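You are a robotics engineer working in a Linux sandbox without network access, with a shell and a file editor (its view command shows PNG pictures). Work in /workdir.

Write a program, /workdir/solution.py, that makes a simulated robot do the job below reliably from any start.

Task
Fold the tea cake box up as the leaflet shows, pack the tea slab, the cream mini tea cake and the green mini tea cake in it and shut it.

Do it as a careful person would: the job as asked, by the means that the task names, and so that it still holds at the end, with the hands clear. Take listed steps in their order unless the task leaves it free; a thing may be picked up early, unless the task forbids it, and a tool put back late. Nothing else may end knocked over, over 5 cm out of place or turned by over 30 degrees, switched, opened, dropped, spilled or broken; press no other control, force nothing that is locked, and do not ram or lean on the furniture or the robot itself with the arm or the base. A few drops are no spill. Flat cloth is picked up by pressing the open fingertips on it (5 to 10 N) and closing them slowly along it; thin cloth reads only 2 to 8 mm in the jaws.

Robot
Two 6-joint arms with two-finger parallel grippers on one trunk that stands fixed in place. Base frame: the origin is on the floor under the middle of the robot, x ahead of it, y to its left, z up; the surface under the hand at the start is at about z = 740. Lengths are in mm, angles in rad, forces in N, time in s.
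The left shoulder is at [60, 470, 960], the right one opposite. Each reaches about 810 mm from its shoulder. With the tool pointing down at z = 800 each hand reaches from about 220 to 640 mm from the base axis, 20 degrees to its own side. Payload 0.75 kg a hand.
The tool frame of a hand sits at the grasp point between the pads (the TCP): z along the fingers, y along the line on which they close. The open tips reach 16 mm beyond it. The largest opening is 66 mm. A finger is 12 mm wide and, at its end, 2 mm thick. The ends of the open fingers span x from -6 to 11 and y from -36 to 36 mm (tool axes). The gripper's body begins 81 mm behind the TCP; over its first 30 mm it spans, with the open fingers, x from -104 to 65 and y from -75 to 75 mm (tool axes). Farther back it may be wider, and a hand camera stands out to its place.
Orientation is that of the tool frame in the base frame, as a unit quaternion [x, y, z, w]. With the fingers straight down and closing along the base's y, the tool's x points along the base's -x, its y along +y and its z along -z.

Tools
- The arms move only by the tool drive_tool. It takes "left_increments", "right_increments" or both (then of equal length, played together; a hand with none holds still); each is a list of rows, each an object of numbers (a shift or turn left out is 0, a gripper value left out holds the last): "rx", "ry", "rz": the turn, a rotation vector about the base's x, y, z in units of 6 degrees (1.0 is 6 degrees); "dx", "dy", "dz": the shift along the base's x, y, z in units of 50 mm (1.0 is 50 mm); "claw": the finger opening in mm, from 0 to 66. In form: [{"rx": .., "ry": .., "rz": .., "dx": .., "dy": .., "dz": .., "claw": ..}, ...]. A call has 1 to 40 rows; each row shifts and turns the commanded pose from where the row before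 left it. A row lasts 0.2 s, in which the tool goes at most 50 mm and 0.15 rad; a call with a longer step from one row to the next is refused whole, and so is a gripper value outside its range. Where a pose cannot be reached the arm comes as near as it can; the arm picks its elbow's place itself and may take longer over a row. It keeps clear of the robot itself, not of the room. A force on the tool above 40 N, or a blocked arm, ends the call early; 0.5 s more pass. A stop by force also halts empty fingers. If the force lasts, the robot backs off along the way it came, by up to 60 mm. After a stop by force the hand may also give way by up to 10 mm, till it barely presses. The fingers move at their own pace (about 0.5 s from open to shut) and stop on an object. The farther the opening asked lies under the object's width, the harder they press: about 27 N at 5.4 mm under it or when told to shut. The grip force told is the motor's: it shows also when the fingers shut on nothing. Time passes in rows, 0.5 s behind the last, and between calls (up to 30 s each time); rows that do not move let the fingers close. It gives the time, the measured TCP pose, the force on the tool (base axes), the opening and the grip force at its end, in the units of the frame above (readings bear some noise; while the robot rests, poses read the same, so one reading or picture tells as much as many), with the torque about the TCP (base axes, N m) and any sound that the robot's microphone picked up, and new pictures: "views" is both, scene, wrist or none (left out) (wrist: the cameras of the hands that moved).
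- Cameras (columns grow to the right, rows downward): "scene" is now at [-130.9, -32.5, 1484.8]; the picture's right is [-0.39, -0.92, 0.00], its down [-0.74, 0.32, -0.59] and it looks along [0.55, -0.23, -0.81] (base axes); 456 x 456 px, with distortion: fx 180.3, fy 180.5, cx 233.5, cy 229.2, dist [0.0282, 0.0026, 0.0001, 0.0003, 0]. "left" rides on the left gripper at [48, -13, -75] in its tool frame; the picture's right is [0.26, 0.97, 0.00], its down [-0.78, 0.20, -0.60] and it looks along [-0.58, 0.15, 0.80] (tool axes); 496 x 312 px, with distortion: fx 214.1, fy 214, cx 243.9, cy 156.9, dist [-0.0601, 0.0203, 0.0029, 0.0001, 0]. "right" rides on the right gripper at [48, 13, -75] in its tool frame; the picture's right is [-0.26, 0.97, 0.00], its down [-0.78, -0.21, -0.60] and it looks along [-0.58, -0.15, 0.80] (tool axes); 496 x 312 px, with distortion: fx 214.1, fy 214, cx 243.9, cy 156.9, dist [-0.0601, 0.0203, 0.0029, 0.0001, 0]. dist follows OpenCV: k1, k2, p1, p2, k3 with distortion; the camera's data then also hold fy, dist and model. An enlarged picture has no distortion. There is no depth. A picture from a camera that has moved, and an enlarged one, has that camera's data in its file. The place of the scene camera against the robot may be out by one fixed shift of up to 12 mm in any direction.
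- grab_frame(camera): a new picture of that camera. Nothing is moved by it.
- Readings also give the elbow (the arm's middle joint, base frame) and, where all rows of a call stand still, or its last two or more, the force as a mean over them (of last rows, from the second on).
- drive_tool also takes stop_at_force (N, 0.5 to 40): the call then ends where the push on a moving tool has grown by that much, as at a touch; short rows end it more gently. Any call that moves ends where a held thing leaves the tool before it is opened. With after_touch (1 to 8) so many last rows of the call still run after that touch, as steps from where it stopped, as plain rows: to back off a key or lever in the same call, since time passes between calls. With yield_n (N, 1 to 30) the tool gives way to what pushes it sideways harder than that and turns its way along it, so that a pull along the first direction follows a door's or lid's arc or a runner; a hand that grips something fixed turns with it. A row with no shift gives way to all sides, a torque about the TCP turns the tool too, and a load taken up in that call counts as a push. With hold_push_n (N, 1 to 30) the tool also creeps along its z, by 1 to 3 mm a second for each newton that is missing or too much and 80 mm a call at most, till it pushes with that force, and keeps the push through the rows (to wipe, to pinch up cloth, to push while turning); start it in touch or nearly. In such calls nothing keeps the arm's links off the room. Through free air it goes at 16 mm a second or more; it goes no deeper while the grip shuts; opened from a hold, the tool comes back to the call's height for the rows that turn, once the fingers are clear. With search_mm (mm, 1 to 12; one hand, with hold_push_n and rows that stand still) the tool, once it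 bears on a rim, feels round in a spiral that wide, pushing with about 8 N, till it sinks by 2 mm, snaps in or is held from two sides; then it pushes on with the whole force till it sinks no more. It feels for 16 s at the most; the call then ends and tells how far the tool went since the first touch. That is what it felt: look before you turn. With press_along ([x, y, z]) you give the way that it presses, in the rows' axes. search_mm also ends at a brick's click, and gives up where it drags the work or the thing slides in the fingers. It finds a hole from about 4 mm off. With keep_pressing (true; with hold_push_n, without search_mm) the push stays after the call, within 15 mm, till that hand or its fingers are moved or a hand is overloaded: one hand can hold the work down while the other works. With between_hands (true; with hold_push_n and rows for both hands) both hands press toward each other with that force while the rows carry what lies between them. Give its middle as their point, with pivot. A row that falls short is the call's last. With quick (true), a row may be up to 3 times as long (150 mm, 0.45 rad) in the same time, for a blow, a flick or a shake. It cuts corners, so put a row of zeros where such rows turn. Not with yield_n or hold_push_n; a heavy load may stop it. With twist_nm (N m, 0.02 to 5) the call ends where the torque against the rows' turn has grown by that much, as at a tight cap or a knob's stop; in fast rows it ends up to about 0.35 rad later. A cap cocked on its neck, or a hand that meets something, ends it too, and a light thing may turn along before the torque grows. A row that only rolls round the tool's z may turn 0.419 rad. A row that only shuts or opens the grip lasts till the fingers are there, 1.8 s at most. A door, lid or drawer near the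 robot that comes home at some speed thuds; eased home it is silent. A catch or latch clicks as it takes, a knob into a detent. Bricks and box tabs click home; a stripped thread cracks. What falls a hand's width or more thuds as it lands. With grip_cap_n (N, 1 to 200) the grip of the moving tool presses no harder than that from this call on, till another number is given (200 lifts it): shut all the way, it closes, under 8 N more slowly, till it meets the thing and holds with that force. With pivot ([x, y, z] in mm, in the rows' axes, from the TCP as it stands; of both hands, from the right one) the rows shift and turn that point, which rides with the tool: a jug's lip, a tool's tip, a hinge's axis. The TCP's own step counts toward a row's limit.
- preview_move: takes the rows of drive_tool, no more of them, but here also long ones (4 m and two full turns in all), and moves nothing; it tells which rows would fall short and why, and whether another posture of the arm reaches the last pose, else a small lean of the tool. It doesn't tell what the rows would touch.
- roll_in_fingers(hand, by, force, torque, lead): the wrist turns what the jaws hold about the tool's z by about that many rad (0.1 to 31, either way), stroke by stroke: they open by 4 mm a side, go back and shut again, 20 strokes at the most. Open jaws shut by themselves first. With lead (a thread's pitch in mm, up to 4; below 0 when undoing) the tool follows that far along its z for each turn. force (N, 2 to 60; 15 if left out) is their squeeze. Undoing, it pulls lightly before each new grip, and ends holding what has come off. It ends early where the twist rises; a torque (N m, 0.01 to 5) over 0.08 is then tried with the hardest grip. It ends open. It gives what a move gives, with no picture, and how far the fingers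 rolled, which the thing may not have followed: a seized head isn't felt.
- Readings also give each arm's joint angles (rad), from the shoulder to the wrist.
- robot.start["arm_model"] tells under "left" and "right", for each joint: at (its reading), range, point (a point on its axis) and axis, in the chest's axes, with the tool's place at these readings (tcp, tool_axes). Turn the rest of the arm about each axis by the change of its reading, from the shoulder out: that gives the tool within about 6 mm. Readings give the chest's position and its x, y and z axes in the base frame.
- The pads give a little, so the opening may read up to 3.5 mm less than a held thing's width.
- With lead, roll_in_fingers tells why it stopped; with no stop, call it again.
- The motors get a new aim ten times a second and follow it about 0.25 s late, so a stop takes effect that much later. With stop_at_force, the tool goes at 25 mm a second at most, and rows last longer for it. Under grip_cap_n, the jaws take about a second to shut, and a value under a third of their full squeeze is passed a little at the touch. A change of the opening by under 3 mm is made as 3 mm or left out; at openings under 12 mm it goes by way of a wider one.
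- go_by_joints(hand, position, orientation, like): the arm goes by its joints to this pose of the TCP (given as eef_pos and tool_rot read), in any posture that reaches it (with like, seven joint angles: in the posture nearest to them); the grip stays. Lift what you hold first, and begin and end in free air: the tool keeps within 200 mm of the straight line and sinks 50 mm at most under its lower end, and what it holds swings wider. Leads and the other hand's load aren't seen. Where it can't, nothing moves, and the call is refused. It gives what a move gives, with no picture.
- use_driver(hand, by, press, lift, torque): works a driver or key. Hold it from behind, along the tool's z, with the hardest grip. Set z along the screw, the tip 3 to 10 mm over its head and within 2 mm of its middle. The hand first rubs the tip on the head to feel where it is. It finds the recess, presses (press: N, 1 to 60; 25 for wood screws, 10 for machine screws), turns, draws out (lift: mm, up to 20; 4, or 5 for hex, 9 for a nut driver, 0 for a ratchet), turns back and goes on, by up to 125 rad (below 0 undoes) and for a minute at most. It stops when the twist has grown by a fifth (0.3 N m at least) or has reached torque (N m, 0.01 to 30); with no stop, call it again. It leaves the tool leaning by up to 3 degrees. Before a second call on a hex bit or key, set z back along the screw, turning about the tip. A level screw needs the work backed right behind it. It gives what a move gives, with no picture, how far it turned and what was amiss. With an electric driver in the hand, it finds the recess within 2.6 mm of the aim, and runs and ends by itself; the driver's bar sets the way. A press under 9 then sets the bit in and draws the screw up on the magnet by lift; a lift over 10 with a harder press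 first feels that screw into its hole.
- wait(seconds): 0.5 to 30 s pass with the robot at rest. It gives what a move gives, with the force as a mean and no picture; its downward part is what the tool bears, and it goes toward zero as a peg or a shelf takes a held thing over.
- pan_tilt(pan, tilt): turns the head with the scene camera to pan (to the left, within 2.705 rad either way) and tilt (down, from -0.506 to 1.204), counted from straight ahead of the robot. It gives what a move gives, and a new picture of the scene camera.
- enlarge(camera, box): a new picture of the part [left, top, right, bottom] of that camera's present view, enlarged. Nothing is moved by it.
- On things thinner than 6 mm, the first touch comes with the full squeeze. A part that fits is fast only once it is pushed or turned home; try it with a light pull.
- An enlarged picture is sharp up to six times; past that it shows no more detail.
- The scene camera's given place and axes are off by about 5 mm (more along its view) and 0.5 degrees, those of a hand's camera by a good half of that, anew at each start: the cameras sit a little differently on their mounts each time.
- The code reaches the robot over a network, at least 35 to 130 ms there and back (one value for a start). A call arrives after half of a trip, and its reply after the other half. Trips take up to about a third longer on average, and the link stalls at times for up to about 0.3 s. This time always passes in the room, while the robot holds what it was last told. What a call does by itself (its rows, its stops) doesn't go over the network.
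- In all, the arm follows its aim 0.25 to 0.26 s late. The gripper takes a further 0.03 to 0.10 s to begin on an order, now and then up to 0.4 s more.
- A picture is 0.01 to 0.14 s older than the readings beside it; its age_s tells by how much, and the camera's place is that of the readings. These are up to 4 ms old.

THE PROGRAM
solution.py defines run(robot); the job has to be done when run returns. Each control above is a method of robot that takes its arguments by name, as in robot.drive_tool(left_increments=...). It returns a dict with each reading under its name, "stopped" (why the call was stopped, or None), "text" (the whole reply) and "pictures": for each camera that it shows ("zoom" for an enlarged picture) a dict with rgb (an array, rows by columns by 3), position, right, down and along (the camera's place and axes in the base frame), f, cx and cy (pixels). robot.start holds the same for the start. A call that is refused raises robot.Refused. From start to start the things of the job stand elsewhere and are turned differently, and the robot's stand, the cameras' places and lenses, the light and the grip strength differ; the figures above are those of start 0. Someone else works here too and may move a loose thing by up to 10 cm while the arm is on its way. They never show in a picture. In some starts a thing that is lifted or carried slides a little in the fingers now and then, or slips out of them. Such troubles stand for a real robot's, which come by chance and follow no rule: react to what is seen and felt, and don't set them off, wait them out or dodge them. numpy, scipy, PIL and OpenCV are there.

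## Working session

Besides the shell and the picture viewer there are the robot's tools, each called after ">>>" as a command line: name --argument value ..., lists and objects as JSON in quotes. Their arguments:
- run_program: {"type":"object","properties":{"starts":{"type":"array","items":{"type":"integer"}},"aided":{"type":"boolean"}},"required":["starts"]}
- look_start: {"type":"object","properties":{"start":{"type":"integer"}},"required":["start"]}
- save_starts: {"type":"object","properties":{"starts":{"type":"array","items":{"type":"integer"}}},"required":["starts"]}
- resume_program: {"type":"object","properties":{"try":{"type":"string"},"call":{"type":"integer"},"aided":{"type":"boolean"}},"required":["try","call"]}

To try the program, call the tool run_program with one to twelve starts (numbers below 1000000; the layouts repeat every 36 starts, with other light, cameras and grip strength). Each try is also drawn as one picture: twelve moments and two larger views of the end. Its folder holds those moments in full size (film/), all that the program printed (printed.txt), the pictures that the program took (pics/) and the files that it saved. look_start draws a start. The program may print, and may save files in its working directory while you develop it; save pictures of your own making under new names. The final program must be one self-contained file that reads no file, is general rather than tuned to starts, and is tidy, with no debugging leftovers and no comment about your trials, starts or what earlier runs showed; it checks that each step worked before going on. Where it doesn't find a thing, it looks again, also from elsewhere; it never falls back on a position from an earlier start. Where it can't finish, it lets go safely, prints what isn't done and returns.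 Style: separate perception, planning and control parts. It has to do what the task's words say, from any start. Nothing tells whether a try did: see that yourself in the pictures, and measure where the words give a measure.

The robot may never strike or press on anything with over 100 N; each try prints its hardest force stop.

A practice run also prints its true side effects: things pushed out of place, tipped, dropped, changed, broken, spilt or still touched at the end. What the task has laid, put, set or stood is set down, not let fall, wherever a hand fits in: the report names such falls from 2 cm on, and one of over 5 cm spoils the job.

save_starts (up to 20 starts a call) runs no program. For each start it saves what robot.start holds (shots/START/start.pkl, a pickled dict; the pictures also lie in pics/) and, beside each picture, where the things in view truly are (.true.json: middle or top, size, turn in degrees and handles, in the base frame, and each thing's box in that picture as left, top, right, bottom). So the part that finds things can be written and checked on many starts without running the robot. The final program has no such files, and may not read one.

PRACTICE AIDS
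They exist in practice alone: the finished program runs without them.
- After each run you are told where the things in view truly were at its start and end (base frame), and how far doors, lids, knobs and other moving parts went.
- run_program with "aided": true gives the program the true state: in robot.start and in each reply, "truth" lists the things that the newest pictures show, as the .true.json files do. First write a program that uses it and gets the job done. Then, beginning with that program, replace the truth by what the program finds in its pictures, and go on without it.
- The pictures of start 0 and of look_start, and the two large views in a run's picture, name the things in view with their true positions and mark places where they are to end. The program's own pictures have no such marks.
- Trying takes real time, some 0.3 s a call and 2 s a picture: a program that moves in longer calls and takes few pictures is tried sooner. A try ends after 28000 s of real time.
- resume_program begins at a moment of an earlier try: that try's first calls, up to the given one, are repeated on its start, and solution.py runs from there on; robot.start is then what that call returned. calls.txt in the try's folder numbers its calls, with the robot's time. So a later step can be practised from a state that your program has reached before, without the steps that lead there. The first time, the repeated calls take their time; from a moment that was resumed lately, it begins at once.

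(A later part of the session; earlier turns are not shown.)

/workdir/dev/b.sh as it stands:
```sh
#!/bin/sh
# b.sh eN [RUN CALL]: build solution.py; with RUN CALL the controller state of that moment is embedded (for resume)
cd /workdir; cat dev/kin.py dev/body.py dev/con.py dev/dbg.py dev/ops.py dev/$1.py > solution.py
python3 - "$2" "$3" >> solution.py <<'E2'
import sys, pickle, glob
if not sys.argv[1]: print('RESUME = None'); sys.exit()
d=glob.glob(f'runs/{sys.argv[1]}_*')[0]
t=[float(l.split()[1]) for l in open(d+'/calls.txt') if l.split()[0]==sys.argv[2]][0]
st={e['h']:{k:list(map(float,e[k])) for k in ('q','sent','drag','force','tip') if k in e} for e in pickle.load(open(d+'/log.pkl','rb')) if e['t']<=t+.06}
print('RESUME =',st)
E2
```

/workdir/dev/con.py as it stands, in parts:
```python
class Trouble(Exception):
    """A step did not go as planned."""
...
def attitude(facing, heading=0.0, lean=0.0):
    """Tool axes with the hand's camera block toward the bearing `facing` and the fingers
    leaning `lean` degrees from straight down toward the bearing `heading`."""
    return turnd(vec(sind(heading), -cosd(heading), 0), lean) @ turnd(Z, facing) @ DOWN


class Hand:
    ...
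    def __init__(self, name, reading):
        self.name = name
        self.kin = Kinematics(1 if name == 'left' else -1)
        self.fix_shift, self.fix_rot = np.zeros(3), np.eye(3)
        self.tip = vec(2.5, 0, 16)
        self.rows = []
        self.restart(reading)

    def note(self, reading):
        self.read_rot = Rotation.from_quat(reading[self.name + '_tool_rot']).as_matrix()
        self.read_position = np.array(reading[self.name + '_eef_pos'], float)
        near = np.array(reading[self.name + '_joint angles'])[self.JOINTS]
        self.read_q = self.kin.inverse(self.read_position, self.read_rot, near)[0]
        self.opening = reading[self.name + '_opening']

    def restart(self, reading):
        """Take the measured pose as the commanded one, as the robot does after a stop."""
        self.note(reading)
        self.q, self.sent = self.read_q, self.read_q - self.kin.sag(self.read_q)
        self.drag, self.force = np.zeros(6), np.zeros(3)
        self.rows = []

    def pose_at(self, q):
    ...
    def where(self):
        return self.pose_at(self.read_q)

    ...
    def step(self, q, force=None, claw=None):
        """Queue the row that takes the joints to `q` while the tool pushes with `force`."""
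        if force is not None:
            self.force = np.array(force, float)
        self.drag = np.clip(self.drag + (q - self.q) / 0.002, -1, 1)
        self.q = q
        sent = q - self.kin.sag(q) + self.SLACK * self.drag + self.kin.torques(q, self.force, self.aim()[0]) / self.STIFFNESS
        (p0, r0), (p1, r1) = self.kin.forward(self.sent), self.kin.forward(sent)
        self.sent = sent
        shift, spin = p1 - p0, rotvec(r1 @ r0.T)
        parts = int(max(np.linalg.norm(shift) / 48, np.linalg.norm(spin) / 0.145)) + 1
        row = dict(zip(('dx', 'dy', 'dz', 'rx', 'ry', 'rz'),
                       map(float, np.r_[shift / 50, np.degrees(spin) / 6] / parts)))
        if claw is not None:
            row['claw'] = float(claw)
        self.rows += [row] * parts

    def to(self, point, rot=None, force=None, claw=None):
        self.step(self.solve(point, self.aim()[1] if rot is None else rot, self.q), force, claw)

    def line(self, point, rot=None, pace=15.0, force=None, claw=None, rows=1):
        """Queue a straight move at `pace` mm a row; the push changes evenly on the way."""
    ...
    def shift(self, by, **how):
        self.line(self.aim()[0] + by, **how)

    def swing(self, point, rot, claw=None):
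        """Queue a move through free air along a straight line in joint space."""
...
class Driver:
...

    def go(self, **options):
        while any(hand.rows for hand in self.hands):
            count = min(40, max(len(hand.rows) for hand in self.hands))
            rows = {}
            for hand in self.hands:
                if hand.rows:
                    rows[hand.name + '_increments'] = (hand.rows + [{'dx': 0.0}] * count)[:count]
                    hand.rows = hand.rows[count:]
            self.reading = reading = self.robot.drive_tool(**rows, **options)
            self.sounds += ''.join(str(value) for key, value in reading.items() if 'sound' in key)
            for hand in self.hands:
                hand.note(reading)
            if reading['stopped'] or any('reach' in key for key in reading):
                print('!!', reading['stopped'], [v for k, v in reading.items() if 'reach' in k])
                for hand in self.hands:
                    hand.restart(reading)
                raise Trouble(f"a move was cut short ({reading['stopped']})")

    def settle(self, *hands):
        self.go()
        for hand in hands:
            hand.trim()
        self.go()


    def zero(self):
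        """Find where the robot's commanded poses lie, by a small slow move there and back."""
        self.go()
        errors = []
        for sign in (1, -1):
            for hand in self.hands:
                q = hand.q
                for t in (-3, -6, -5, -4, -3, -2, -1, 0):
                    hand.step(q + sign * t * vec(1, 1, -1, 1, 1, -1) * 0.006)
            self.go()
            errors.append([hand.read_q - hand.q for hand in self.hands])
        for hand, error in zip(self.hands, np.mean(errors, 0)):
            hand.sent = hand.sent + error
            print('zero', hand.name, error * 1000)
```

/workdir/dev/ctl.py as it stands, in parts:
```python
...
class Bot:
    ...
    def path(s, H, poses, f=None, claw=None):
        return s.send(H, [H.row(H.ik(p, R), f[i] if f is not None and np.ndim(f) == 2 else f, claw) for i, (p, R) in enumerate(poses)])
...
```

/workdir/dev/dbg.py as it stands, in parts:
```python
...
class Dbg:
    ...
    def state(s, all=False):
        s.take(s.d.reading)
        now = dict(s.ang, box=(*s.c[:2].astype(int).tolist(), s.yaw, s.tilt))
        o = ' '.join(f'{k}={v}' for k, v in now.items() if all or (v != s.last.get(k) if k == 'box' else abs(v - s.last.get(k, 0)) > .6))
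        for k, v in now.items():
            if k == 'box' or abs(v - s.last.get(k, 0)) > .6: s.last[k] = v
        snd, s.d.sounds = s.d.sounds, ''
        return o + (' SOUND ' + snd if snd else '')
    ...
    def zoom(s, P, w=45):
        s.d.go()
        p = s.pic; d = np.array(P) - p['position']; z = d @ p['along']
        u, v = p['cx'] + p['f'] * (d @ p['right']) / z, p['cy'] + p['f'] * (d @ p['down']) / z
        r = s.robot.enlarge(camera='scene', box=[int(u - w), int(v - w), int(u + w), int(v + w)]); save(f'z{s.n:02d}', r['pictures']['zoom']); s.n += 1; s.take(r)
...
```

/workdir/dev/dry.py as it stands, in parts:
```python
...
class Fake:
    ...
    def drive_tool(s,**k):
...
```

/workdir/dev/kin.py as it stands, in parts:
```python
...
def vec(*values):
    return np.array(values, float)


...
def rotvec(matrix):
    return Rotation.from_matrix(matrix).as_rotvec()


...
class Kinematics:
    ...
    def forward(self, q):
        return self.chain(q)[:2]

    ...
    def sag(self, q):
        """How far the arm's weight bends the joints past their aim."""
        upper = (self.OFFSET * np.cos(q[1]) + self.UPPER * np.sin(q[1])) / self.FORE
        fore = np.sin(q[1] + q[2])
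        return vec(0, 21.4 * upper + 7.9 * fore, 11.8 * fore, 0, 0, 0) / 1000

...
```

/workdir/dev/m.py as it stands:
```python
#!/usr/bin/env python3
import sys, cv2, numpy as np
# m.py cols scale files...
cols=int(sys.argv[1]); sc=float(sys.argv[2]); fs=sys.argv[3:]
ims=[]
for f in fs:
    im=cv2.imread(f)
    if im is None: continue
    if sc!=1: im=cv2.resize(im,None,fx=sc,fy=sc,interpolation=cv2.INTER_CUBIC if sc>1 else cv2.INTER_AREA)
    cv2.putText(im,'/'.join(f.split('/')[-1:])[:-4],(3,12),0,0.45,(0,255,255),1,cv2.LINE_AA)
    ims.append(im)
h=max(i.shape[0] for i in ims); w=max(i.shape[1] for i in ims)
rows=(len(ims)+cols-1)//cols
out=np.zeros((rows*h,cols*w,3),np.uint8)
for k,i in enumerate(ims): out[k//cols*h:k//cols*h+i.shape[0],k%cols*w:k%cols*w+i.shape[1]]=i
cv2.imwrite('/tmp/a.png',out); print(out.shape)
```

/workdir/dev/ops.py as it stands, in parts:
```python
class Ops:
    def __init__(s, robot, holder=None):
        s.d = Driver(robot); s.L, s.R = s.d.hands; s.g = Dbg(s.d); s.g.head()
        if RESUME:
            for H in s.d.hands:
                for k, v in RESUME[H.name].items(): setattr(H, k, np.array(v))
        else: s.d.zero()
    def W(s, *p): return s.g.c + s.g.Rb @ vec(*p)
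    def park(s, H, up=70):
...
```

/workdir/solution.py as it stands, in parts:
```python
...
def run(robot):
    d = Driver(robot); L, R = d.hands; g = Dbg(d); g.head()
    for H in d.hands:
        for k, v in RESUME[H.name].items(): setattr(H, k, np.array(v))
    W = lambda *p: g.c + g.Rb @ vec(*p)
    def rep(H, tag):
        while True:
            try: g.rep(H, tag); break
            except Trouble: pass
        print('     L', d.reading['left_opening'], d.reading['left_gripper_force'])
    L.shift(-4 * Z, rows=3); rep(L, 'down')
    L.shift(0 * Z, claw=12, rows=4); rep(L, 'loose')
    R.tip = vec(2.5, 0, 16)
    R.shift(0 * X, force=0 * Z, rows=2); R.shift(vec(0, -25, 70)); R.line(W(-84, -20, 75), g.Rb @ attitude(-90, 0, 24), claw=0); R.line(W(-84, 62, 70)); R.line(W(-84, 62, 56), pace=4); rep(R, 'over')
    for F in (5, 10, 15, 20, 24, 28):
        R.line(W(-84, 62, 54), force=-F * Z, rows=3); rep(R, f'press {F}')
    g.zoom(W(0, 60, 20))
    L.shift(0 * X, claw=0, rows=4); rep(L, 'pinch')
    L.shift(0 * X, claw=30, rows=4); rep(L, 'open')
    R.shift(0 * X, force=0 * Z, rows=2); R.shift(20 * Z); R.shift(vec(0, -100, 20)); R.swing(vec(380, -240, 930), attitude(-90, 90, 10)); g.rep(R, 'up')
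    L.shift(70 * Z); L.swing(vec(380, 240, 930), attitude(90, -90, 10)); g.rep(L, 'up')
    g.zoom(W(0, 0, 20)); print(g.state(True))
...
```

```bash
cd /workdir && python3 - <<'EOF'
s=open('dev/con.py').read()
s=s.replace("""        self.rows = []
        self.restart(reading)
""","""        self.restart(reading)
""")
s=s.replace("""        self.drag, self.force = np.zeros(6), np.zeros(3)
        self.rows = []
""","""        self.drag, self.force = np.zeros(6), np.zeros(3)
        self.commanded, self.path = self.sent, []
""")
a=s.index("        (p0, r0), (p1, r1) = self.kin.forward(self.sent)"); b=s.index("    def to(self")
s=s[:a]+'''        self.path += self.bridge(self.sent, sent, claw)
        self.sent = sent

    def bridge(self, start, end, claw):
        """Joint commands from `start` to `end`, each within one row's limits."""
        (p0, r0), (p1, r1) = self.kin.forward(start), self.kin.forward(end)
        parts = int(max(np.linalg.norm(p1 - p0) / 45, np.linalg.norm(rotvec(r1 @ r0.T)) / 0.14)) + 1
        return [(start + (end - start) * (part + 1) / parts, claw) for part in range(parts)]

    def rows(self, count):
        """The next `count` queued commands as increments."""
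        rows, (p0, r0) = [], self.kin.forward(self.commanded)
        for command, claw in self.path[:count]:
            p1, r1 = self.kin.forward(command)
            values = np.r_[(p1 - p0) / 50, np.degrees(rotvec(r1 @ r0.T)) / 6]
            rows.append(dict(zip(('dx', 'dy', 'dz', 'rx', 'ry', 'rz'), map(float, values))))
            if claw is not None:
                rows[-1]['claw'] = float(claw)
            p0, r0 = p1, r1
        return rows + [{'dx': 0.0}] * (count - len(rows))

    def played(self, count):
        if self.path:
            self.commanded, self.path = self.path[:count][-1][0], self.path[count:]

    def rejoin(self, count):
        """Go on from where a harmless stop after `count` rows has left the hand."""
        self.path = self.path[count:] or [(self.sent, None)]
        self.commanded = self.read_q - self.kin.sag(self.read_q)
        self.path[:1] = self.bridge(self.commanded, *self.path[0])

'''+s[b:]
a=s.index("    def go(self"); b=s.index("    def settle")
s=s[:a]+'''    def go(self, **options):
        while any(hand.path for hand in self.hands):
            count = min(40, max(len(hand.path) for hand in self.hands))
            rows = {hand.name + '_increments': hand.rows(count) for hand in self.hands if hand.path}
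            self.reading = reading = self.robot.drive_tool(**rows, **options)
            self.sounds += ''.join(str(value) for key, value in reading.items() if 'sound' in key)
            for hand in self.hands:
                hand.note(reading)
            stop = reading['stopped'] or ''.join(str(value) for key, value in reading.items() if 'reach' in key)
            if 'held thing left' in stop:
                print('   (held thing left)')
                for hand in self.hands:
                    hand.rejoin(int(re.search(r'row (\\d+)', stop).group(1)) - 1)
            elif stop:
                print('!!', stop)
                for hand in self.hands:
                    hand.restart(reading)
                raise Trouble(f'a move was cut short ({stop})')
            else:
                for hand in self.hands:
                    hand.played(count)

'''+s[b:]
s=s.replace("            hand.sent = hand.sent + error\n","            hand.commanded = hand.sent = hand.sent + error\n")
open('dev/con.py','w').write(s)
k=open('dev/kin.py').read()
if 'import re' not in k: open('dev/kin.py','w').write('import re\n\n'+k)
g=open('dev/dbg.py').read()
g=g.replace('self.rows','self.path').replace('h.rows','h.path')
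open('dev/dbg.py','w').write(g)
o=open('dev/ops.py').read()
o=o.replace("""setattr(H, k, np.array(v))
""","""setattr(H, k, np.array(v))
                H.commanded = H.sent
""")
open('dev/ops.py','w').write(o)
EOF
cat > dev/e19.py <<'EOF'
def run(robot):
    o = Ops(robot); d, L, R, g, W = o.d, o.L, o.R, o.g, o.W
    def rep(H, tag):
        g.rep(H, tag); print('     L', d.reading['left_opening'], d.reading['left_gripper_force'])
    R.tip = vec(2.5, 0, 16)
    R.shift(0 * X, force=0 * Z, rows=2); R.shift(vec(0, -25, 70)); rep(R, 'up')
    L.shift(-4 * Z, rows=3); rep(L, 'down')
    L.shift(0 * Z, claw=12, rows=4); rep(L, 'loose')
    R.line(W(-84, -40, 75), g.Rb @ attitude(-70, 10, 26), claw=0); R.line(W(-84, 62, 70)); R.line(W(-84, 62, 56), pace=4); rep(R, 'over')
    for F in (5, 10, 15, 20, 24, 28):
        R.line(W(-84, 62, 54), force=-F * Z, rows=3); rep(R, f'press {F}')
    g.zoom(W(0, 60, 20))
    L.shift(0 * X, claw=0, rows=4); rep(L, 'pinch')
    L.shift(0 * X, claw=30, rows=4); rep(L, 'open')
    R.shift(0 * X, force=0 * Z, rows=2); R.shift(20 * Z); R.shift(vec(0, -100, 20)); R.swing(vec(380, -240, 930), attitude(-90, 90, 10)); g.rep(R, 'up')
    L.shift(70 * Z); L.swing(vec(380, 240, 930), attitude(90, -90, 10)); g.rep(L, 'up')
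    g.zoom(W(0, 0, 20)); print(g.state(True))
EOF
sh dev/b.sh e19 027 100; python3 dev/dry.py 5 371 52 8 2>&1 | tail -30
```

```text
   near: hands=0
up;      L 66.0 0.1
down;      L 66.0 0.1
loose;      L 12.0 0.1
   near: hands=8 plate=10
over;      L 12.0 0.1
   near: hands=9 plate=8
press 5;      L 12.0 0.1
   near: hands=9 plate=8
press 10;      L 12.0 0.1
   near: hands=9 plate=8
press 15;      L 12.0 0.1
   near: hands=9 plate=8
press 20;      L 12.0 0.1
   near: hands=9 plate=8
press 24;      L 12.0 0.1
   near: hands=9 plate=8
press 28;      L 12.0 0.1
   near: hands=9 plate=8
pinch;      L 0.0 0.1
   near: hands=9 plate=8
open;      L 30.0 0.1
   near: hands=8 plate=8
up; up; bw=-0.0 Nbe=0.0 NS=0.0 lid=-0.0 Nw=0.0 fw=-0.0 Nfe=-0.0 Fbe=0.0 FS=0.0 top=-0.0 Fw=0.0 box=(371, 52, 8.0, 0)

calls 14 time 28.79999999999999
```

>>> resume_program --try "027_start5" --call 100 --aided true

```text
start 5: the program crashed; ended at 272 s after 9 calls; force stops 0; side effects: cake box is still touched; cake box front is still touched; cake box roll is still touched; cake box inner is still touched; picture: runs/029_start5/film.png
truly, at the start (base frame, mm): tea cake box middle [394.0, 104.0, 741.0], turned 177.0 degrees; tea slab middle [381.0, -268.0, 750.0], turned 155.0 degrees; tea cake box inside top [393.0, 102.0, 743.0], turned 177.0 degrees; mini tea cake middle [490.0, -294.0, 750.0], turned -36.0 degrees; mini tea cake middle [350.0, -437.0, 750.0], turned 154.0 degrees; tea cake box back wall middle [389.0, 12.0, 741.0], turned to -0.0 degrees (shut 90.0, open 0.0); tea cake box right back ear middle [268.0, 19.0, 741.0], turned to 0.0 degrees (shut 90.0, open 0.0); tea cake box right side middle [272.0, 110.0, 741.0], turned to 0.0 degrees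 (shut 90.0, open 0.0); tea cake box lid middle [385.0, -74.0, 741.0], turned to -0.0 degrees (shut 90.0, open 0.0); tea cake box right lid wing middle [274.0, -71.0, 741.0], turned to 0.0 degrees (shut 90.0, open 0.0); tea cake box front wall middle [398.0, 196.0, 741.0], turned to -0.0 degrees (shut 90.0, open 0.0); tea cake box right front ear middle [277.0, 202.0, 741.0], turned to -0.0 degrees (shut 90.0, open 0.0); tea cake box left back ear middle [510.0, 7.0, 741.0], turned to 0.0 degrees (shut 90.0, open 0.0); tea cake box left side middle [515.0, 98.0, 741.0], turned to 0.0 degrees (shut 90.0, open 0.0); tea cake box wall top middle [400.0, 224.0, 741.0], turned to -0.0 degrees (shut 90.0, open 0.0); tea cake box left lid wing middle [495.0, -83.0, 741.0], turned to 0.0 degrees (shut 90.0, open 0.0)
truly, at the end (base frame, mm): tea cake box middle [373.0, 50.0, 742.0], turned -171.0 degrees; tea slab middle [385.0, -278.0, 750.0], turned 161.0 degrees; tea cake box inside top [373.0, 48.0, 743.0], turned -171.0 degrees; mini tea cake middle [490.0, -294.0, 750.0], turned -36.0 degrees; tea cake box front wall middle [362.0, 115.0, 767.0], turned to 90.5 degrees (shut 90.0, open 0.0); tea cake box inner wall middle [363.0, 109.0, 770.0], turned to 119.6 degrees (shut 90.0, open 0.0); tea cake box wall top middle [363.0, 112.0, 794.0], turned to 59.9 degrees (shut 90.0, open 0.0); tea cake box right front ear middle [295.0, 101.0, 768.0], turned to 90.0 degrees (shut 90.0, open 0.0); tea cake box right side middle [276.0, 34.0, 767.0], turned to 88.0 degrees (shut 90.0, open 0.0); tea cake box left side middle [469.0, 65.0, 767.0], turned to 88.0 degrees (shut 90.0, open 0.0); tea cake box right back ear middle [314.0, -25.0, 768.0], turned to 86.8 degrees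 (shut 90.0, open 0.0); tea cake box left back ear middle [452.0, -7.0, 768.0], turned to 79.7 degrees (shut 90.0, open 0.0); tea cake box back wall middle [387.0, -41.0, 742.0], turned to 0.0 degrees (shut 90.0, open 0.0); tea cake box lid middle [400.0, -127.0, 742.0], turned to 0.1 degrees (shut 90.0, open 0.0); tea cake box right lid wing middle [291.0, -147.0, 742.0], turned to 0.1 degrees (shut 90.0, open 0.0); tea cake box left lid wing middle [510.0, -112.0, 742.0], turned to 0.2 degrees (shut 90.0, open 0.0)
truly, parts that move: tea cake box back wall turns from 90 (shut) to 0 (open) degrees: -0 at the start, -0 to 3.8 on the way, 0 at the end; tea cake box right back ear turns from 90 (shut) to 0 (open) degrees: 0 at the start, 0 to 86.9 on the way, 86.8 at the end; tea cake box right side turns from 90 (shut) to 0 (open) degrees: 0 at the start, 0 to 88 on the way, 88 at the end; tea cake box lid turns from 90 (shut) to 0 (open) degrees: -0 at the start, -0 to 0.5 on the way, 0.1 at the end; tea cake box right lid wing turns from 90 (shut) to 0 (open) degrees: 0 at the start, 0 to 0.1 on the way, 0.1 at the end; tea cake box front wall turns from 90 (shut) to 0 (open) degrees: -0 at the start, -0 to 90.5 on the way, 90.5 at the end; tea cake box right front ear turns from 90 (shut) to 0 (open) degrees: -0 at the start, -0 to 90 on the way, 90 at the end; tea cake box left back ear turns from 90 (shut) to 0 (open) degrees: 0 at the start, 0 to 79.8 on the way, 79.7 at the end
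   near: hands=0
up r [ -4.4 -71.9  74.8] e [-1.  -1.3 -2.4] F [ 5  6 -3] fw=90.5 inn=120.8 top=58.6 bw=3.8 Nbe=86.9 Fbe=79.8 NS=87.9 FS=87.9 box=(371, 52, 8.0, 4)
     L 8.8 32.9
down l [-2.  67.1 12.6] e [ 0.8 -2.6  3.7] F [-1  4  8] bw=3.1 box=(372, 49, 8.0, 3)
     L 8.8 33.1
loose l [-1.8 64.8 12.6] e [ 1.  -3.2  3.7] F [ 1 -2  0] inn=121.7 top=53.6 box=(373, 51, 9.0, 3)
     L 12.5 5.8
   near: hands=7 plate=10
   (held thing left)
over r [-84.6  61.6  58. ] e [-0.6 -0.4  2. ] F [ 0 -1  5] inn=120.7 top=55.8 bw=1.3 box=(373, 51, 9.0, 1)
     L 13.0 7.3
   near: hands=7 plate=8
press 5 r [-84.5  63.5  54.6] e [-0.6  0.6  0.6] F [1 2 9] top=57.3 bw=0.0 box=(373, 50, 9.0, 0)
     L 12.8 6.7
   near: hands=8 plate=8
press 10 r [-84.7  63.1  54.5] e [-0.7  1.1  0.5] F [ 3 13  8] inn=120.1 top=59.1
     L 12.5 4.9
   near: hands=8 plate=8
!! row 3 (row 3: the arm would meet the robot's body; short by 4.0 mm and 0.0 rad)
Traceback (most recent call last):
  File "solution.py", line 504, in run
    R.line(W(-84, 62, 54), force=-F * Z, rows=3); rep(R, f'press {F}')
                                                  ~~~^^^^^^^^^^^^^^^^^
  File "solution.py", line 497, in rep
    g.rep(H, tag); print('     L', d.reading['left_opening'], d.reading['left_gripper_force'])
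    ~~~~~^^^^^^^^
  File "solution.py", line 338, in rep
    s.d.go(); st = s.state()
    ~~~~~~^^
  File "solution.py", line 375, in go
    _go(self, **o)
    ~~~^^^^^^^^^^^
  File "solution.py", line 289, in go
    raise Trouble(f'a move was cut short ({stop})')
<run_path>.Trouble: a move was cut short (row 3 (row 3: the arm would meet the robot's body; short by 4.0 mm and 0.0 rad))
```

```bash
cd /workdir && sed -i "s/    L.shift(0 \* Z, claw=12, rows=4); rep(L, 'loose')/    o.hold(R, -60, -50, F=10, claw=0, lean=35); L.shift(0 * Z, claw=14, rows=4); L.shift(55 * g.Rb[:, 0], pace=5); L.shift(0 * Z, claw=11, rows=3); rep(L, 'loose'); R.shift(0 * X, force=0 * Z, rows=2); R.shift(70 * Z); R.tip = vec(2.5, 0, 16)/; s/W(-84, -40, 75), g.Rb @ attitude(-70, 10, 26)/W(-60, -40, 75), g.Rb @ attitude(-70, 10, 14)/; s/W(-84, 62/W(-60, 62/g" dev/e19.py && sh dev/b.sh e19 027 100; python3 dev/dry.py 5 371 52 8 2>&1 | grep near
```

```text
   near: hands=0
   near: hands=14
hold;    near: hands=14
```

>>> resume_program --try "027_start5" --call 100 --aided true

```text
start 5: the program crashed; ended at 275 s after 6 calls; force stops 0; side effects: cake box front is still touched; cake box inner is still touched; picture: runs/030_start5/film.png
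truly, at the start (base frame, mm): tea cake box middle [394.0, 104.0, 741.0], turned 177.0 degrees; tea slab middle [381.0, -268.0, 750.0], turned 155.0 degrees; tea cake box inside top [393.0, 102.0, 743.0], turned 177.0 degrees; mini tea cake middle [490.0, -294.0, 750.0], turned -36.0 degrees; mini tea cake middle [350.0, -437.0, 750.0], turned 154.0 degrees; tea cake box back wall middle [389.0, 12.0, 741.0], turned to -0.0 degrees (shut 90.0, open 0.0); tea cake box right back ear middle [268.0, 19.0, 741.0], turned to 0.0 degrees (shut 90.0, open 0.0); tea cake box right side middle [272.0, 110.0, 741.0], turned to 0.0 degrees (shut 90.0, open 0.0); tea cake box lid middle [385.0, -74.0, 741.0], turned to -0.0 degrees (shut 90.0, open 0.0); tea cake box right lid wing middle [274.0, -71.0, 741.0], turned to 0.0 degrees (shut 90.0, open 0.0); tea cake box front wall middle [398.0, 196.0, 741.0], turned to -0.0 degrees (shut 90.0, open 0.0); tea cake box right front ear middle [277.0, 202.0, 741.0], turned to -0.0 degrees (shut 90.0, open 0.0); tea cake box left back ear middle [510.0, 7.0, 741.0], turned to 0.0 degrees (shut 90.0, open 0.0); tea cake box left side middle [515.0, 98.0, 741.0], turned to 0.0 degrees (shut 90.0, open 0.0); tea cake box wall top middle [400.0, 224.0, 741.0], turned to -0.0 degrees (shut 90.0, open 0.0); tea cake box left lid wing middle [495.0, -83.0, 741.0], turned to 0.0 degrees (shut 90.0, open 0.0)
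truly, at the end (base frame, mm): tea cake box middle [404.0, 54.0, 742.0], turned -177.0 degrees; tea slab middle [384.0, -279.0, 750.0], turned 162.0 degrees; mini tea cake middle [490.0, -294.0, 750.0], turned -36.0 degrees; tea cake box front wall middle [401.0, 120.0, 768.0], turned to 90.5 degrees (shut 90.0, open 0.0); tea cake box inner wall middle [401.0, 114.0, 771.0], turned to 120.0 degrees (shut 90.0, open 0.0); tea cake box wall top middle [401.0, 116.0, 795.0], turned to 59.5 degrees (shut 90.0, open 0.0); tea cake box right front ear middle [333.0, 113.0, 769.0], turned to 90.0 degrees (shut 90.0, open 0.0); tea cake box right side middle [307.0, 48.0, 767.0], turned to 88.3 degrees (shut 90.0, open 0.0); tea cake box left side middle [502.0, 59.0, 768.0], turned to 87.9 degrees (shut 90.0, open 0.0); tea cake box left back ear middle [478.0, -11.0, 768.0], turned to 79.8 degrees (shut 90.0, open 0.0); tea cake box right back ear middle [324.0, -40.0, 767.0], turned to 25.1 degrees (shut 90.0, open 0.0); tea cake box back wall middle [409.0, -38.0, 742.0], turned to 0.5 degrees (shut 90.0, open 0.0); tea cake box lid middle [414.0, -124.0, 742.0], turned to -0.0 degrees (shut 90.0, open 0.0); tea cake box right lid wing middle [304.0, -133.0, 742.0], turned to 0.1 degrees (shut 90.0, open 0.0); tea cake box left lid wing middle [524.0, -121.0, 742.0], turned to 0.3 degrees (shut 90.0, open 0.0); leaflet middle [647.0, 286.0, 873.0], turned -81.0 degrees
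truly, parts that move: tea cake box back wall turns from 90 (shut) to 0 (open) degrees: -0 at the start, -0 to 3.8 on the way, 0.5 at the end; tea cake box right back ear turns from 90 (shut) to 0 (open) degrees: 0 at the start, 0 to 86.9 on the way, 25.1 at the end; tea cake box right side turns from 90 (shut) to 0 (open) degrees: 0 at the start, 0 to 88.3 on the way, 88.3 at the end; tea cake box lid turns from 90 (shut) to 0 (open) degrees: -0 at the start, -0.1 to -0 on the way, -0 at the end; tea cake box right lid wing turns from 90 (shut) to 0 (open) degrees: 0 at the start, 0 to 0.1 on the way, 0.1 at the end; tea cake box front wall turns from 90 (shut) to 0 (open) degrees: -0 at the start, -0 to 90.5 on the way, 90.5 at the end; tea cake box right front ear turns from 90 (shut) to 0 (open) degrees: -0 at the start, -0 to 90 on the way, 90 at the end; tea cake box left back ear turns from 90 (shut) to 0 (open) degrees: 0 at the start, 0 to 79.8 on the way, 79.8 at the end
   near: hands=0
up r [ -4.6 -71.3  74.7] e [-1.2 -0.8 -2.5] F [ 5  6 -3] fw=90.5 inn=120.8 top=58.6 bw=3.8 Nbe=86.9 Fbe=79.8 NS=87.9 FS=87.9 box=(371, 52, 8.0, 4)
     L 8.8 32.9
down l [-2.1 66.2 12.6] e [ 0.8 -2.6  3.7] F [-1  4  8] box=(372, 50, 8.0, 3)
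     L 8.8 33.1
   near: hands=16
hold r [-55.7 -46.    3.7] e [4.2 3.  0.7] F [-2 -2 15] inn=120.0 top=59.4 bw=2.9 Nbe=18.9 box=(372, 49, 8.0, 3)
   near: hands=16
loose l [12.3 68.2  7.2] e [-17.8 -17.1  -1.7] F [-6 -2  2] bw=0.4 Nbe=25.3 box=(384, 40, 0.0, 0)
     L 13.0 12.3
   near: hands=7
over r [-78.6  52.4  54.8] e [-1.3  0.2 -1.2] F [ 3 10  6] box=(404, 54, 3.0, 1)
     L 12.8 11.3
Traceback (most recent call last):
  File "solution.py", line 504, in run
    R.line(W(-60, 62, 54), force=-F * Z, rows=3); rep(R, f'press {F}')
    ~~~~~~^^^^^^^^^^^^^^^^^^^^^^^^^^^^^^^^^^^^^^
  File "solution.py", line 241, in line
    self.to(p0 + (point - p0) * t, from_rotvec(spin * t) @ r0, f0 + (f1 - f0) * t, claw)
    ~~~~~~~^^^^^^^^^^^^^^^^^^^^^^^^^^^^^^^^^^^^^^^^^^^^^^^^^^^^^^^^^^^^^^^^^^^^^^^^^^^^^
  File "solution.py", line 231, in to
    self.step(self.solve(point, self.aim()[1] if rot is None else rot, self.q), force, claw)
              ~~~~~~~~~~^^^^^^^^^^^^^^^^^^^^^^^^^^^^^^^^^^^^^^^^^^^^^^^^^^^^^^
  File "solution.py", line 189, in solve
    raise Trouble(f'the {self.name} hand cannot reach {np.round(point)} {np.degrees(q)} {short}')
<run_path>.Trouble: the right hand cannot reach [330. 106. 795.] [ 68.8  74.5  11.2 -12.   86.9 138.7] 1.0141498491193488
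```

```bash
cd /workdir && cut -c1-190 runs/030_start5/printed.txt | head -40; python3 dev/m.py 2 1 runs/030_start5/z00.png runs/030_start5/z01.png
```

```text
   near: hands=0
up r [ -4.6 -71.3  74.7] e [-1.2 -0.8 -2.5] F [ 5  6 -3] fw=90.5 inn=120.8 top=58.6 bw=3.8 Nbe=86.9 Fbe=79.8 NS=87.9 FS=87.9 box=(371, 52, 8.0, 4)
     L 8.8 32.9
down l [-2.1 66.2 12.6] e [ 0.8 -2.6  3.7] F [-1  4  8] box=(372, 50, 8.0, 3)
     L 8.8 33.1
   near: hands=16
hold r [-55.7 -46.    3.7] e [4.2 3.  0.7] F [-2 -2 15] inn=120.0 top=59.4 bw=2.9 Nbe=18.9 box=(372, 49, 8.0, 3)
   near: hands=16
loose l [12.3 68.2  7.2] e [-17.8 -17.1  -1.7] F [-6 -2  2] bw=0.4 Nbe=25.3 box=(384, 40, 0.0, 0)
     L 13.0 12.3
   near: hands=7
over r [-78.6  52.4  54.8] e [-1.3  0.2 -1.2] F [ 3 10  6] box=(404, 54, 3.0, 1)
     L 12.8 11.3
Traceback (most recent call last):
  File "solution.py", line 504, in run
    R.line(W(-60, 62, 54), force=-F * Z, rows=3); rep(R, f'press {F}')
    ~~~~~~^^^^^^^^^^^^^^^^^^^^^^^^^^^^^^^^^^^^^^
  File "solution.py", line 241, in line
    self.to(p0 + (point - p0) * t, from_rotvec(spin * t) @ r0, f0 + (f1 - f0) * t, claw)
    ~~~~~~~^^^^^^^^^^^^^^^^^^^^^^^^^^^^^^^^^^^^^^^^^^^^^^^^^^^^^^^^^^^^^^^^^^^^^^^^^^^^^
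  File "solution.py", line 231, in to
    self.step(self.solve(point, self.aim()[1] if rot is None else rot, self.q), force, claw)
              ~~~~~~~~~~^^^^^^^^^^^^^^^^^^^^^^^^^^^^^^^^^^^^^^^^^^^^^^^^^^^^^^
  File "solution.py", line 189, in solve
    raise Trouble(f'the {self.name} hand cannot reach {np.round(point)} {np.degrees(q)} {short}')
<run_path>.Trouble: the right hand cannot reach [330. 106. 795.] [ 68.8  74.5  11.2 -12.   86.9 138.7] 1.0141498491193488[ WARN:0@0.037] global loadsave.cpp:275 findDecoder imread_('runs/030_start5/z00.png'): can't open/read file: check file path/integrity
[ WARN:0@0.037] global loadsave.cpp:275 findDecoder imread_('runs/030_start5/z01.png'): can't open/read file: check file path/integrity
Traceback (most recent call last):
  File "/workdir/dev/m.py", line 12, in <module>
    h=max(i.shape[0] for i in ims); w=max(i.shape[1] for i in ims)
ValueError: max() iterable argument is empty
```

```bash
cd /workdir && cat > dev/e19.py <<'EOF'
def run(robot):
    o = Ops(robot); d, L, R, g, W = o.d, o.L, o.R, o.g, o.W
    def rep(H, tag):
        g.rep(H, tag); print('     L', d.reading['left_opening'], d.reading['left_gripper_force'])
    R.tip = vec(2.5, 0, 16)
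    R.shift(0 * X, force=0 * Z, rows=2); R.shift(vec(0, -25, 70)); R.shift(vec(0, -60, 20)); rep(R, 'up')
    L.shift(vec(22, -22, -6), pace=4); rep(L, 'down')
    L.line(L.where()[0] - 3 * Z, claw=11, rows=4); rep(L, 'loose')
    R.line(W(-86, -40, 75), g.Rb @ attitude(-70, 10, 26), claw=0); R.line(W(-86, 62, 70)); R.line(W(-86, 62, 56), pace=4); rep(R, 'over')
    p = W(-86, 62, 54)
    for F in (10, 15, 20, 25, 30, 34, 38):
        R.line(p, force=-F * Z, rows=3); rep(R, f'press {F}')
        if 'click' in d.reading['text']: break
    g.zoom(W(0, 60, 20))
    L.shift(0 * X, claw=30, rows=4); rep(L, 'open')
    R.shift(0 * X, force=0 * Z, rows=2); R.shift(20 * Z); R.shift(vec(0, -100, 20)); R.swing(vec(380, -240, 930), attitude(-90, 90, 10)); g.rep(R, 'up')
    L.shift(70 * Z); L.swing(vec(380, 240, 930), attitude(90, -90, 10)); g.rep(L, 'up')
    g.zoom(W(0, 0, 20)); print(g.state(True))
EOF
sh dev/b.sh e19 027 100; python3 dev/dry.py 5 393 30 8 2>&1 | grep -i "near\|Troub\|Err"
```

```text
   near: hands=0
   near: hands=18 plate=10
   near: plate=8
   near: plate=8
   near: plate=8
   near: plate=8
   near: plate=8
   near: plate=8
   near: plate=8
   near: plate=8
   near: hands=12 plate=8
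    raise Trouble(f'the {self.name} hand cannot reach {np.round(point)} {np.degrees(q)} {short}')
solution.Trouble: the left hand cannot reach [362.  43. 960.] [ 56.5  53.9  20.2  -5.3 117.1  61.1] -1.8566348032832138
```

>>> resume_program --try "027_start5" --call 100 --aided true

```text
start 5: the program crashed; ended at 279 s after 13 calls; force stops 0; side effects: cake box is still touched; cake box front is still touched; cake box roll is still touched; cake box inner is still touched; picture: runs/031_start5/film.png
truly, at the start (base frame, mm): tea cake box middle [394.0, 104.0, 741.0], turned 177.0 degrees; tea slab middle [381.0, -268.0, 750.0], turned 155.0 degrees; tea cake box inside top [393.0, 102.0, 743.0], turned 177.0 degrees; mini tea cake middle [490.0, -294.0, 750.0], turned -36.0 degrees; mini tea cake middle [350.0, -437.0, 750.0], turned 154.0 degrees; tea cake box back wall middle [389.0, 12.0, 741.0], turned to -0.0 degrees (shut 90.0, open 0.0); tea cake box right back ear middle [268.0, 19.0, 741.0], turned to 0.0 degrees (shut 90.0, open 0.0); tea cake box right side middle [272.0, 110.0, 741.0], turned to 0.0 degrees (shut 90.0, open 0.0); tea cake box lid middle [385.0, -74.0, 741.0], turned to -0.0 degrees (shut 90.0, open 0.0); tea cake box right lid wing middle [274.0, -71.0, 741.0], turned to 0.0 degrees (shut 90.0, open 0.0); tea cake box front wall middle [398.0, 196.0, 741.0], turned to -0.0 degrees (shut 90.0, open 0.0); tea cake box right front ear middle [277.0, 202.0, 741.0], turned to -0.0 degrees (shut 90.0, open 0.0); tea cake box left back ear middle [510.0, 7.0, 741.0], turned to 0.0 degrees (shut 90.0, open 0.0); tea cake box left side middle [515.0, 98.0, 741.0], turned to 0.0 degrees (shut 90.0, open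 0.0); tea cake box wall top middle [400.0, 224.0, 741.0], turned to -0.0 degrees (shut 90.0, open 0.0); tea cake box left lid wing middle [495.0, -83.0, 741.0], turned to 0.0 degrees (shut 90.0, open 0.0)
truly, at the end (base frame, mm): tea cake box middle [391.0, 16.0, 742.0], turned -170.0 degrees; tea slab middle [388.0, -299.0, 750.0], turned 177.0 degrees; tea cake box inside top [392.0, 14.0, 743.0], turned -170.0 degrees; mini tea cake middle [490.0, -294.0, 750.0], turned -36.0 degrees; tea cake box front wall middle [379.0, 81.0, 767.0], turned to 90.6 degrees (shut 90.0, open 0.0); tea cake box inner wall middle [381.0, 75.0, 771.0], turned to 120.2 degrees (shut 90.0, open 0.0); tea cake box wall top middle [380.0, 78.0, 794.0], turned to 59.3 degrees (shut 90.0, open 0.0); tea cake box right side middle [295.0, -2.0, 767.0], turned to 88.0 degrees (shut 90.0, open 0.0); tea cake box left side middle [487.0, 33.0, 768.0], turned to 88.0 degrees (shut 90.0, open 0.0); tea cake box right back ear middle [334.0, -60.0, 768.0], turned to 86.7 degrees (shut 90.0, open 0.0); tea cake box left back ear middle [472.0, -39.0, 768.0], turned to 79.7 degrees (shut 90.0, open 0.0); tea cake box back wall middle [408.0, -75.0, 742.0], turned to 0.2 degrees (shut 90.0, open 0.0); tea cake box lid middle [423.0, -160.0, 742.0], turned to -0.1 degrees (shut 90.0, open 0.0); tea cake box right lid wing middle [315.0, -182.0, 742.0], turned to 0.5 degrees (shut 90.0, open 0.0); tea cake box left lid wing middle [532.0, -143.0, 743.0], turned to 0.3 degrees (shut 90.0, open 0.0); tea cake box lid flap middle [438.0, -240.0, 742.0], turned to 0.0 degrees (shut 90.0, open 0.0)
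truly, parts that move: tea cake box back wall turns from 90 (shut) to 0 (open) degrees: -0 at the start, -0 to 3.9 on the way, 0.2 at the end; tea cake box right back ear turns from 90 (shut) to 0 (open) degrees: 0 at the start, 0 to 86.9 on the way, 86.7 at the end; tea cake box right side turns from 90 (shut) to 0 (open) degrees: 0 at the start, 0 to 88 on the way, 88 at the end; tea cake box lid turns from 90 (shut) to 0 (open) degrees: -0 at the start, -0.1 to 0.1 on the way, -0.1 at the end; tea cake box right lid wing turns from 90 (shut) to 0 (open) degrees: 0 at the start, 0 to 0.5 on the way, 0.5 at the end; tea cake box front wall turns from 90 (shut) to 0 (open) degrees: -0 at the start, -0 to 90.6 on the way, 90.6 at the end; tea cake box right front ear turns from 90 (shut) to 0 (open) degrees: -0 at the start, -0 to -0 on the way, -0 at the end; tea cake box left back ear turns from 90 (shut) to 0 (open) degrees: 0 at the start, 0 to 79.8 on the way, 79.7 at the end
   near: hands=0
up r [ -12.4 -130.1   93.2] e [-0.8 -1.1 -4. ] F [ 5  4 -3] fw=90.5 inn=120.8 top=58.6 bw=3.9 Nbe=86.9 Fbe=79.8 NS=87.9 FS=87.9 box=(371, 51, 8.0, 4)
     L 8.8 33.2
down l [-1.5 66.6 11.7] e [-1.  -4.9  4.8] F [-6  8  7] top=59.2 bw=2.9 box=(392, 25, 8.0, 3)
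     L 8.8 33.3
loose l [-2.5 65.4 10.5] e [-0.  -1.3  1.8] F [-3  5  1] inn=119.5 top=56.0 bw=2.2 box=(393, 25, 8.0, 2)
     L 14.0 2.1
   near: hands=10 plate=10
over r [-86.6  66.7  57.7] e [-1.   1.1  1.7] F [ 0 -1  4] inn=120.4 top=58.0 box=(394, 23, 9.0, 2)
     L 11.2 5.9
   near: hands=10 plate=8
   (held thing left)
press 10 r [-87.9  68.6  53.7] e [-2.5  2.7 -0.3] F [1 4 8] top=58.8 box=(394, 19, 9.0, 2)
     L 9.2 27.6
   near: hands=11 plate=8
press 15 r [-86.4  70.4  53.7] e [-3.3  2.2 -0.3] F [ 2  8 11] box=(393, 18, 10.0, 2)
     L 9.2 28.0
   near: hands=11 plate=8
press 20 r [-87.2  69.3  53. ] e [-4.2  1.1 -1. ] F [ 2  7 16] 
     L 9.5 29.0
   near: hands=11 plate=8
press 25 r [-86.8  70.   51.9] e [-4.9  1.  -2.1] F [ 2  6 17] bw=1.2 box=(392, 17, 10.0, 1)
     L 9.8 30.3
   near: hands=11 plate=8
press 30 r [-87.8  69.9  50.1] e [-6.1 -0.1 -3.9] F [ 2  6 22] bw=0.3 box=(392, 16, 10.0, 0)
     L 10.5 32.0
   near: hands=11 plate=8
press 34 r [-86.9  69.5  49.6] e [-6.2 -0.3 -4.4] F [ 1  6 27] box=(391, 16, 10.0, 0)
     L 10.5 32.1
   near: hands=11 plate=8
!! row 2 (row 2: the arm would meet the robot's body; short by 3.0 mm and 0.0 rad)
Traceback (most recent call last):
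  File "solution.py", line 505, in run
    R.line(p, force=-F * Z, rows=3); rep(R, f'press {F}')
                                     ~~~^^^^^^^^^^^^^^^^^
  File "solution.py", line 497, in rep
    g.rep(H, tag); print('     L', d.reading['left_opening'], d.reading['left_gripper_force'])
    ~~~~~^^^^^^^^
  File "solution.py", line 338, in rep
    s.d.go(); st = s.state()
    ~~~~~~^^
  File "solution.py", line 375, in go
    _go(self, **o)
    ~~~^^^^^^^^^^^
  File "solution.py", line 289, in go
    raise Trouble(f'a move was cut short ({stop})')
<run_path>.Trouble: a move was cut short (row 2 (row 2: the arm would meet the robot's body; short by 3.0 mm and 0.0 rad))
```

```bash
cd /workdir && cut -c1-190 runs/031_start5/printed.txt | grep -v "^  File\|^    [~^a-zA-Z]" | head -40
```

```text
   near: hands=0
up r [ -12.4 -130.1   93.2] e [-0.8 -1.1 -4. ] F [ 5  4 -3] fw=90.5 inn=120.8 top=58.6 bw=3.9 Nbe=86.9 Fbe=79.8 NS=87.9 FS=87.9 box=(371, 51, 8.0, 4)
     L 8.8 33.2
down l [-1.5 66.6 11.7] e [-1.  -4.9  4.8] F [-6  8  7] top=59.2 bw=2.9 box=(392, 25, 8.0, 3)
     L 8.8 33.3
loose l [-2.5 65.4 10.5] e [-0.  -1.3  1.8] F [-3  5  1] inn=119.5 top=56.0 bw=2.2 box=(393, 25, 8.0, 2)
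     L 14.0 2.1
   near: hands=10 plate=10
over r [-86.6  66.7  57.7] e [-1.   1.1  1.7] F [ 0 -1  4] inn=120.4 top=58.0 box=(394, 23, 9.0, 2)
     L 11.2 5.9
   near: hands=10 plate=8
   (held thing left)
press 10 r [-87.9  68.6  53.7] e [-2.5  2.7 -0.3] F [1 4 8] top=58.8 box=(394, 19, 9.0, 2)
     L 9.2 27.6
   near: hands=11 plate=8
press 15 r [-86.4  70.4  53.7] e [-3.3  2.2 -0.3] F [ 2  8 11] box=(393, 18, 10.0, 2)
     L 9.2 28.0
   near: hands=11 plate=8
press 20 r [-87.2  69.3  53. ] e [-4.2  1.1 -1. ] F [ 2  7 16] 
     L 9.5 29.0
   near: hands=11 plate=8
press 25 r [-86.8  70.   51.9] e [-4.9  1.  -2.1] F [ 2  6 17] bw=1.2 box=(392, 17, 10.0, 1)
     L 9.8 30.3
   near: hands=11 plate=8
press 30 r [-87.8  69.9  50.1] e [-6.1 -0.1 -3.9] F [ 2  6 22] bw=0.3 box=(392, 16, 10.0, 0)
     L 10.5 32.0
   near: hands=11 plate=8
press 34 r [-86.9  69.5  49.6] e [-6.2 -0.3 -4.4] F [ 1  6 27] box=(391, 16, 10.0, 0)
     L 10.5 32.1
   near: hands=11 plate=8
!! row 2 (row 2: the arm would meet the robot's body; short by 3.0 mm and 0.0 rad)
Traceback (most recent call last):
<run_path>.Trouble: a move was cut short (row 2 (row 2: the arm would meet the robot's body; short by 3.0 mm and 0.0 rad))
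```

```bash
cd /workdir && cat > dev/e19.py <<'EOF'
def run(robot):
    o = Ops(robot); d, L, R, g, W = o.d, o.L, o.R, o.g, o.W
    def rep(H, tag):
        g.rep(H, tag); print('     L', d.reading['left_opening'], d.reading['left_gripper_force'])
    R.tip = vec(2.5, 0, 16)
    R.shift(0 * X, force=0 * Z, rows=2); R.shift(vec(0, -25, 70)); R.shift(vec(0, -40, 0)); rep(R, 'up')
    L.line(W(12, 66, 12), g.Rb @ attitude(0, 180, 6), pace=3); L.shift(0 * Z, claw=16, rows=4); rep(L, 'loose')
    L.line(L.where()[0], g.Rb @ attitude(0, 180, 6), rows=3); rep(L, 'loose')
    R.line(W(-82, -40, 75), g.Rb @ attitude(-70, 10, 16), claw=0); R.line(W(-82, 60, 70)); R.line(W(-82, 60, 58), pace=4); rep(R, 'over')
    for F in (10, 15, 20, 25, 30, 34, 38):
        R.line(W(-82, 59, 55), force=-F * Z, rows=3); rep(R, f'press {F}')
        if 'click' in d.reading['text']: break
    g.zoom(W(0, 60, 20))
    L.shift(0 * X, claw=30, rows=4); rep(L, 'open')
    R.shift(0 * X, force=0 * Z, rows=2); R.shift(20 * Z); R.shift(vec(0, -100, 20)); R.swing(vec(380, -240, 930), attitude(-90, 90, 10)); g.rep(R, 'up')
    L.shift(60 * Z); L.swing(vec(380, 240, 930), attitude(90, -90, 10)); g.rep(L, 'up')
    g.zoom(W(0, 0, 20)); print(g.state(True))
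EOF
sh dev/b.sh e19 027 100; python3 dev/dry.py 5 383 50 8 2>&1 | grep -i "near\|Troub\|Err"
```

```text
   near: hands=0
   near: hands=18
   near: hands=20
```

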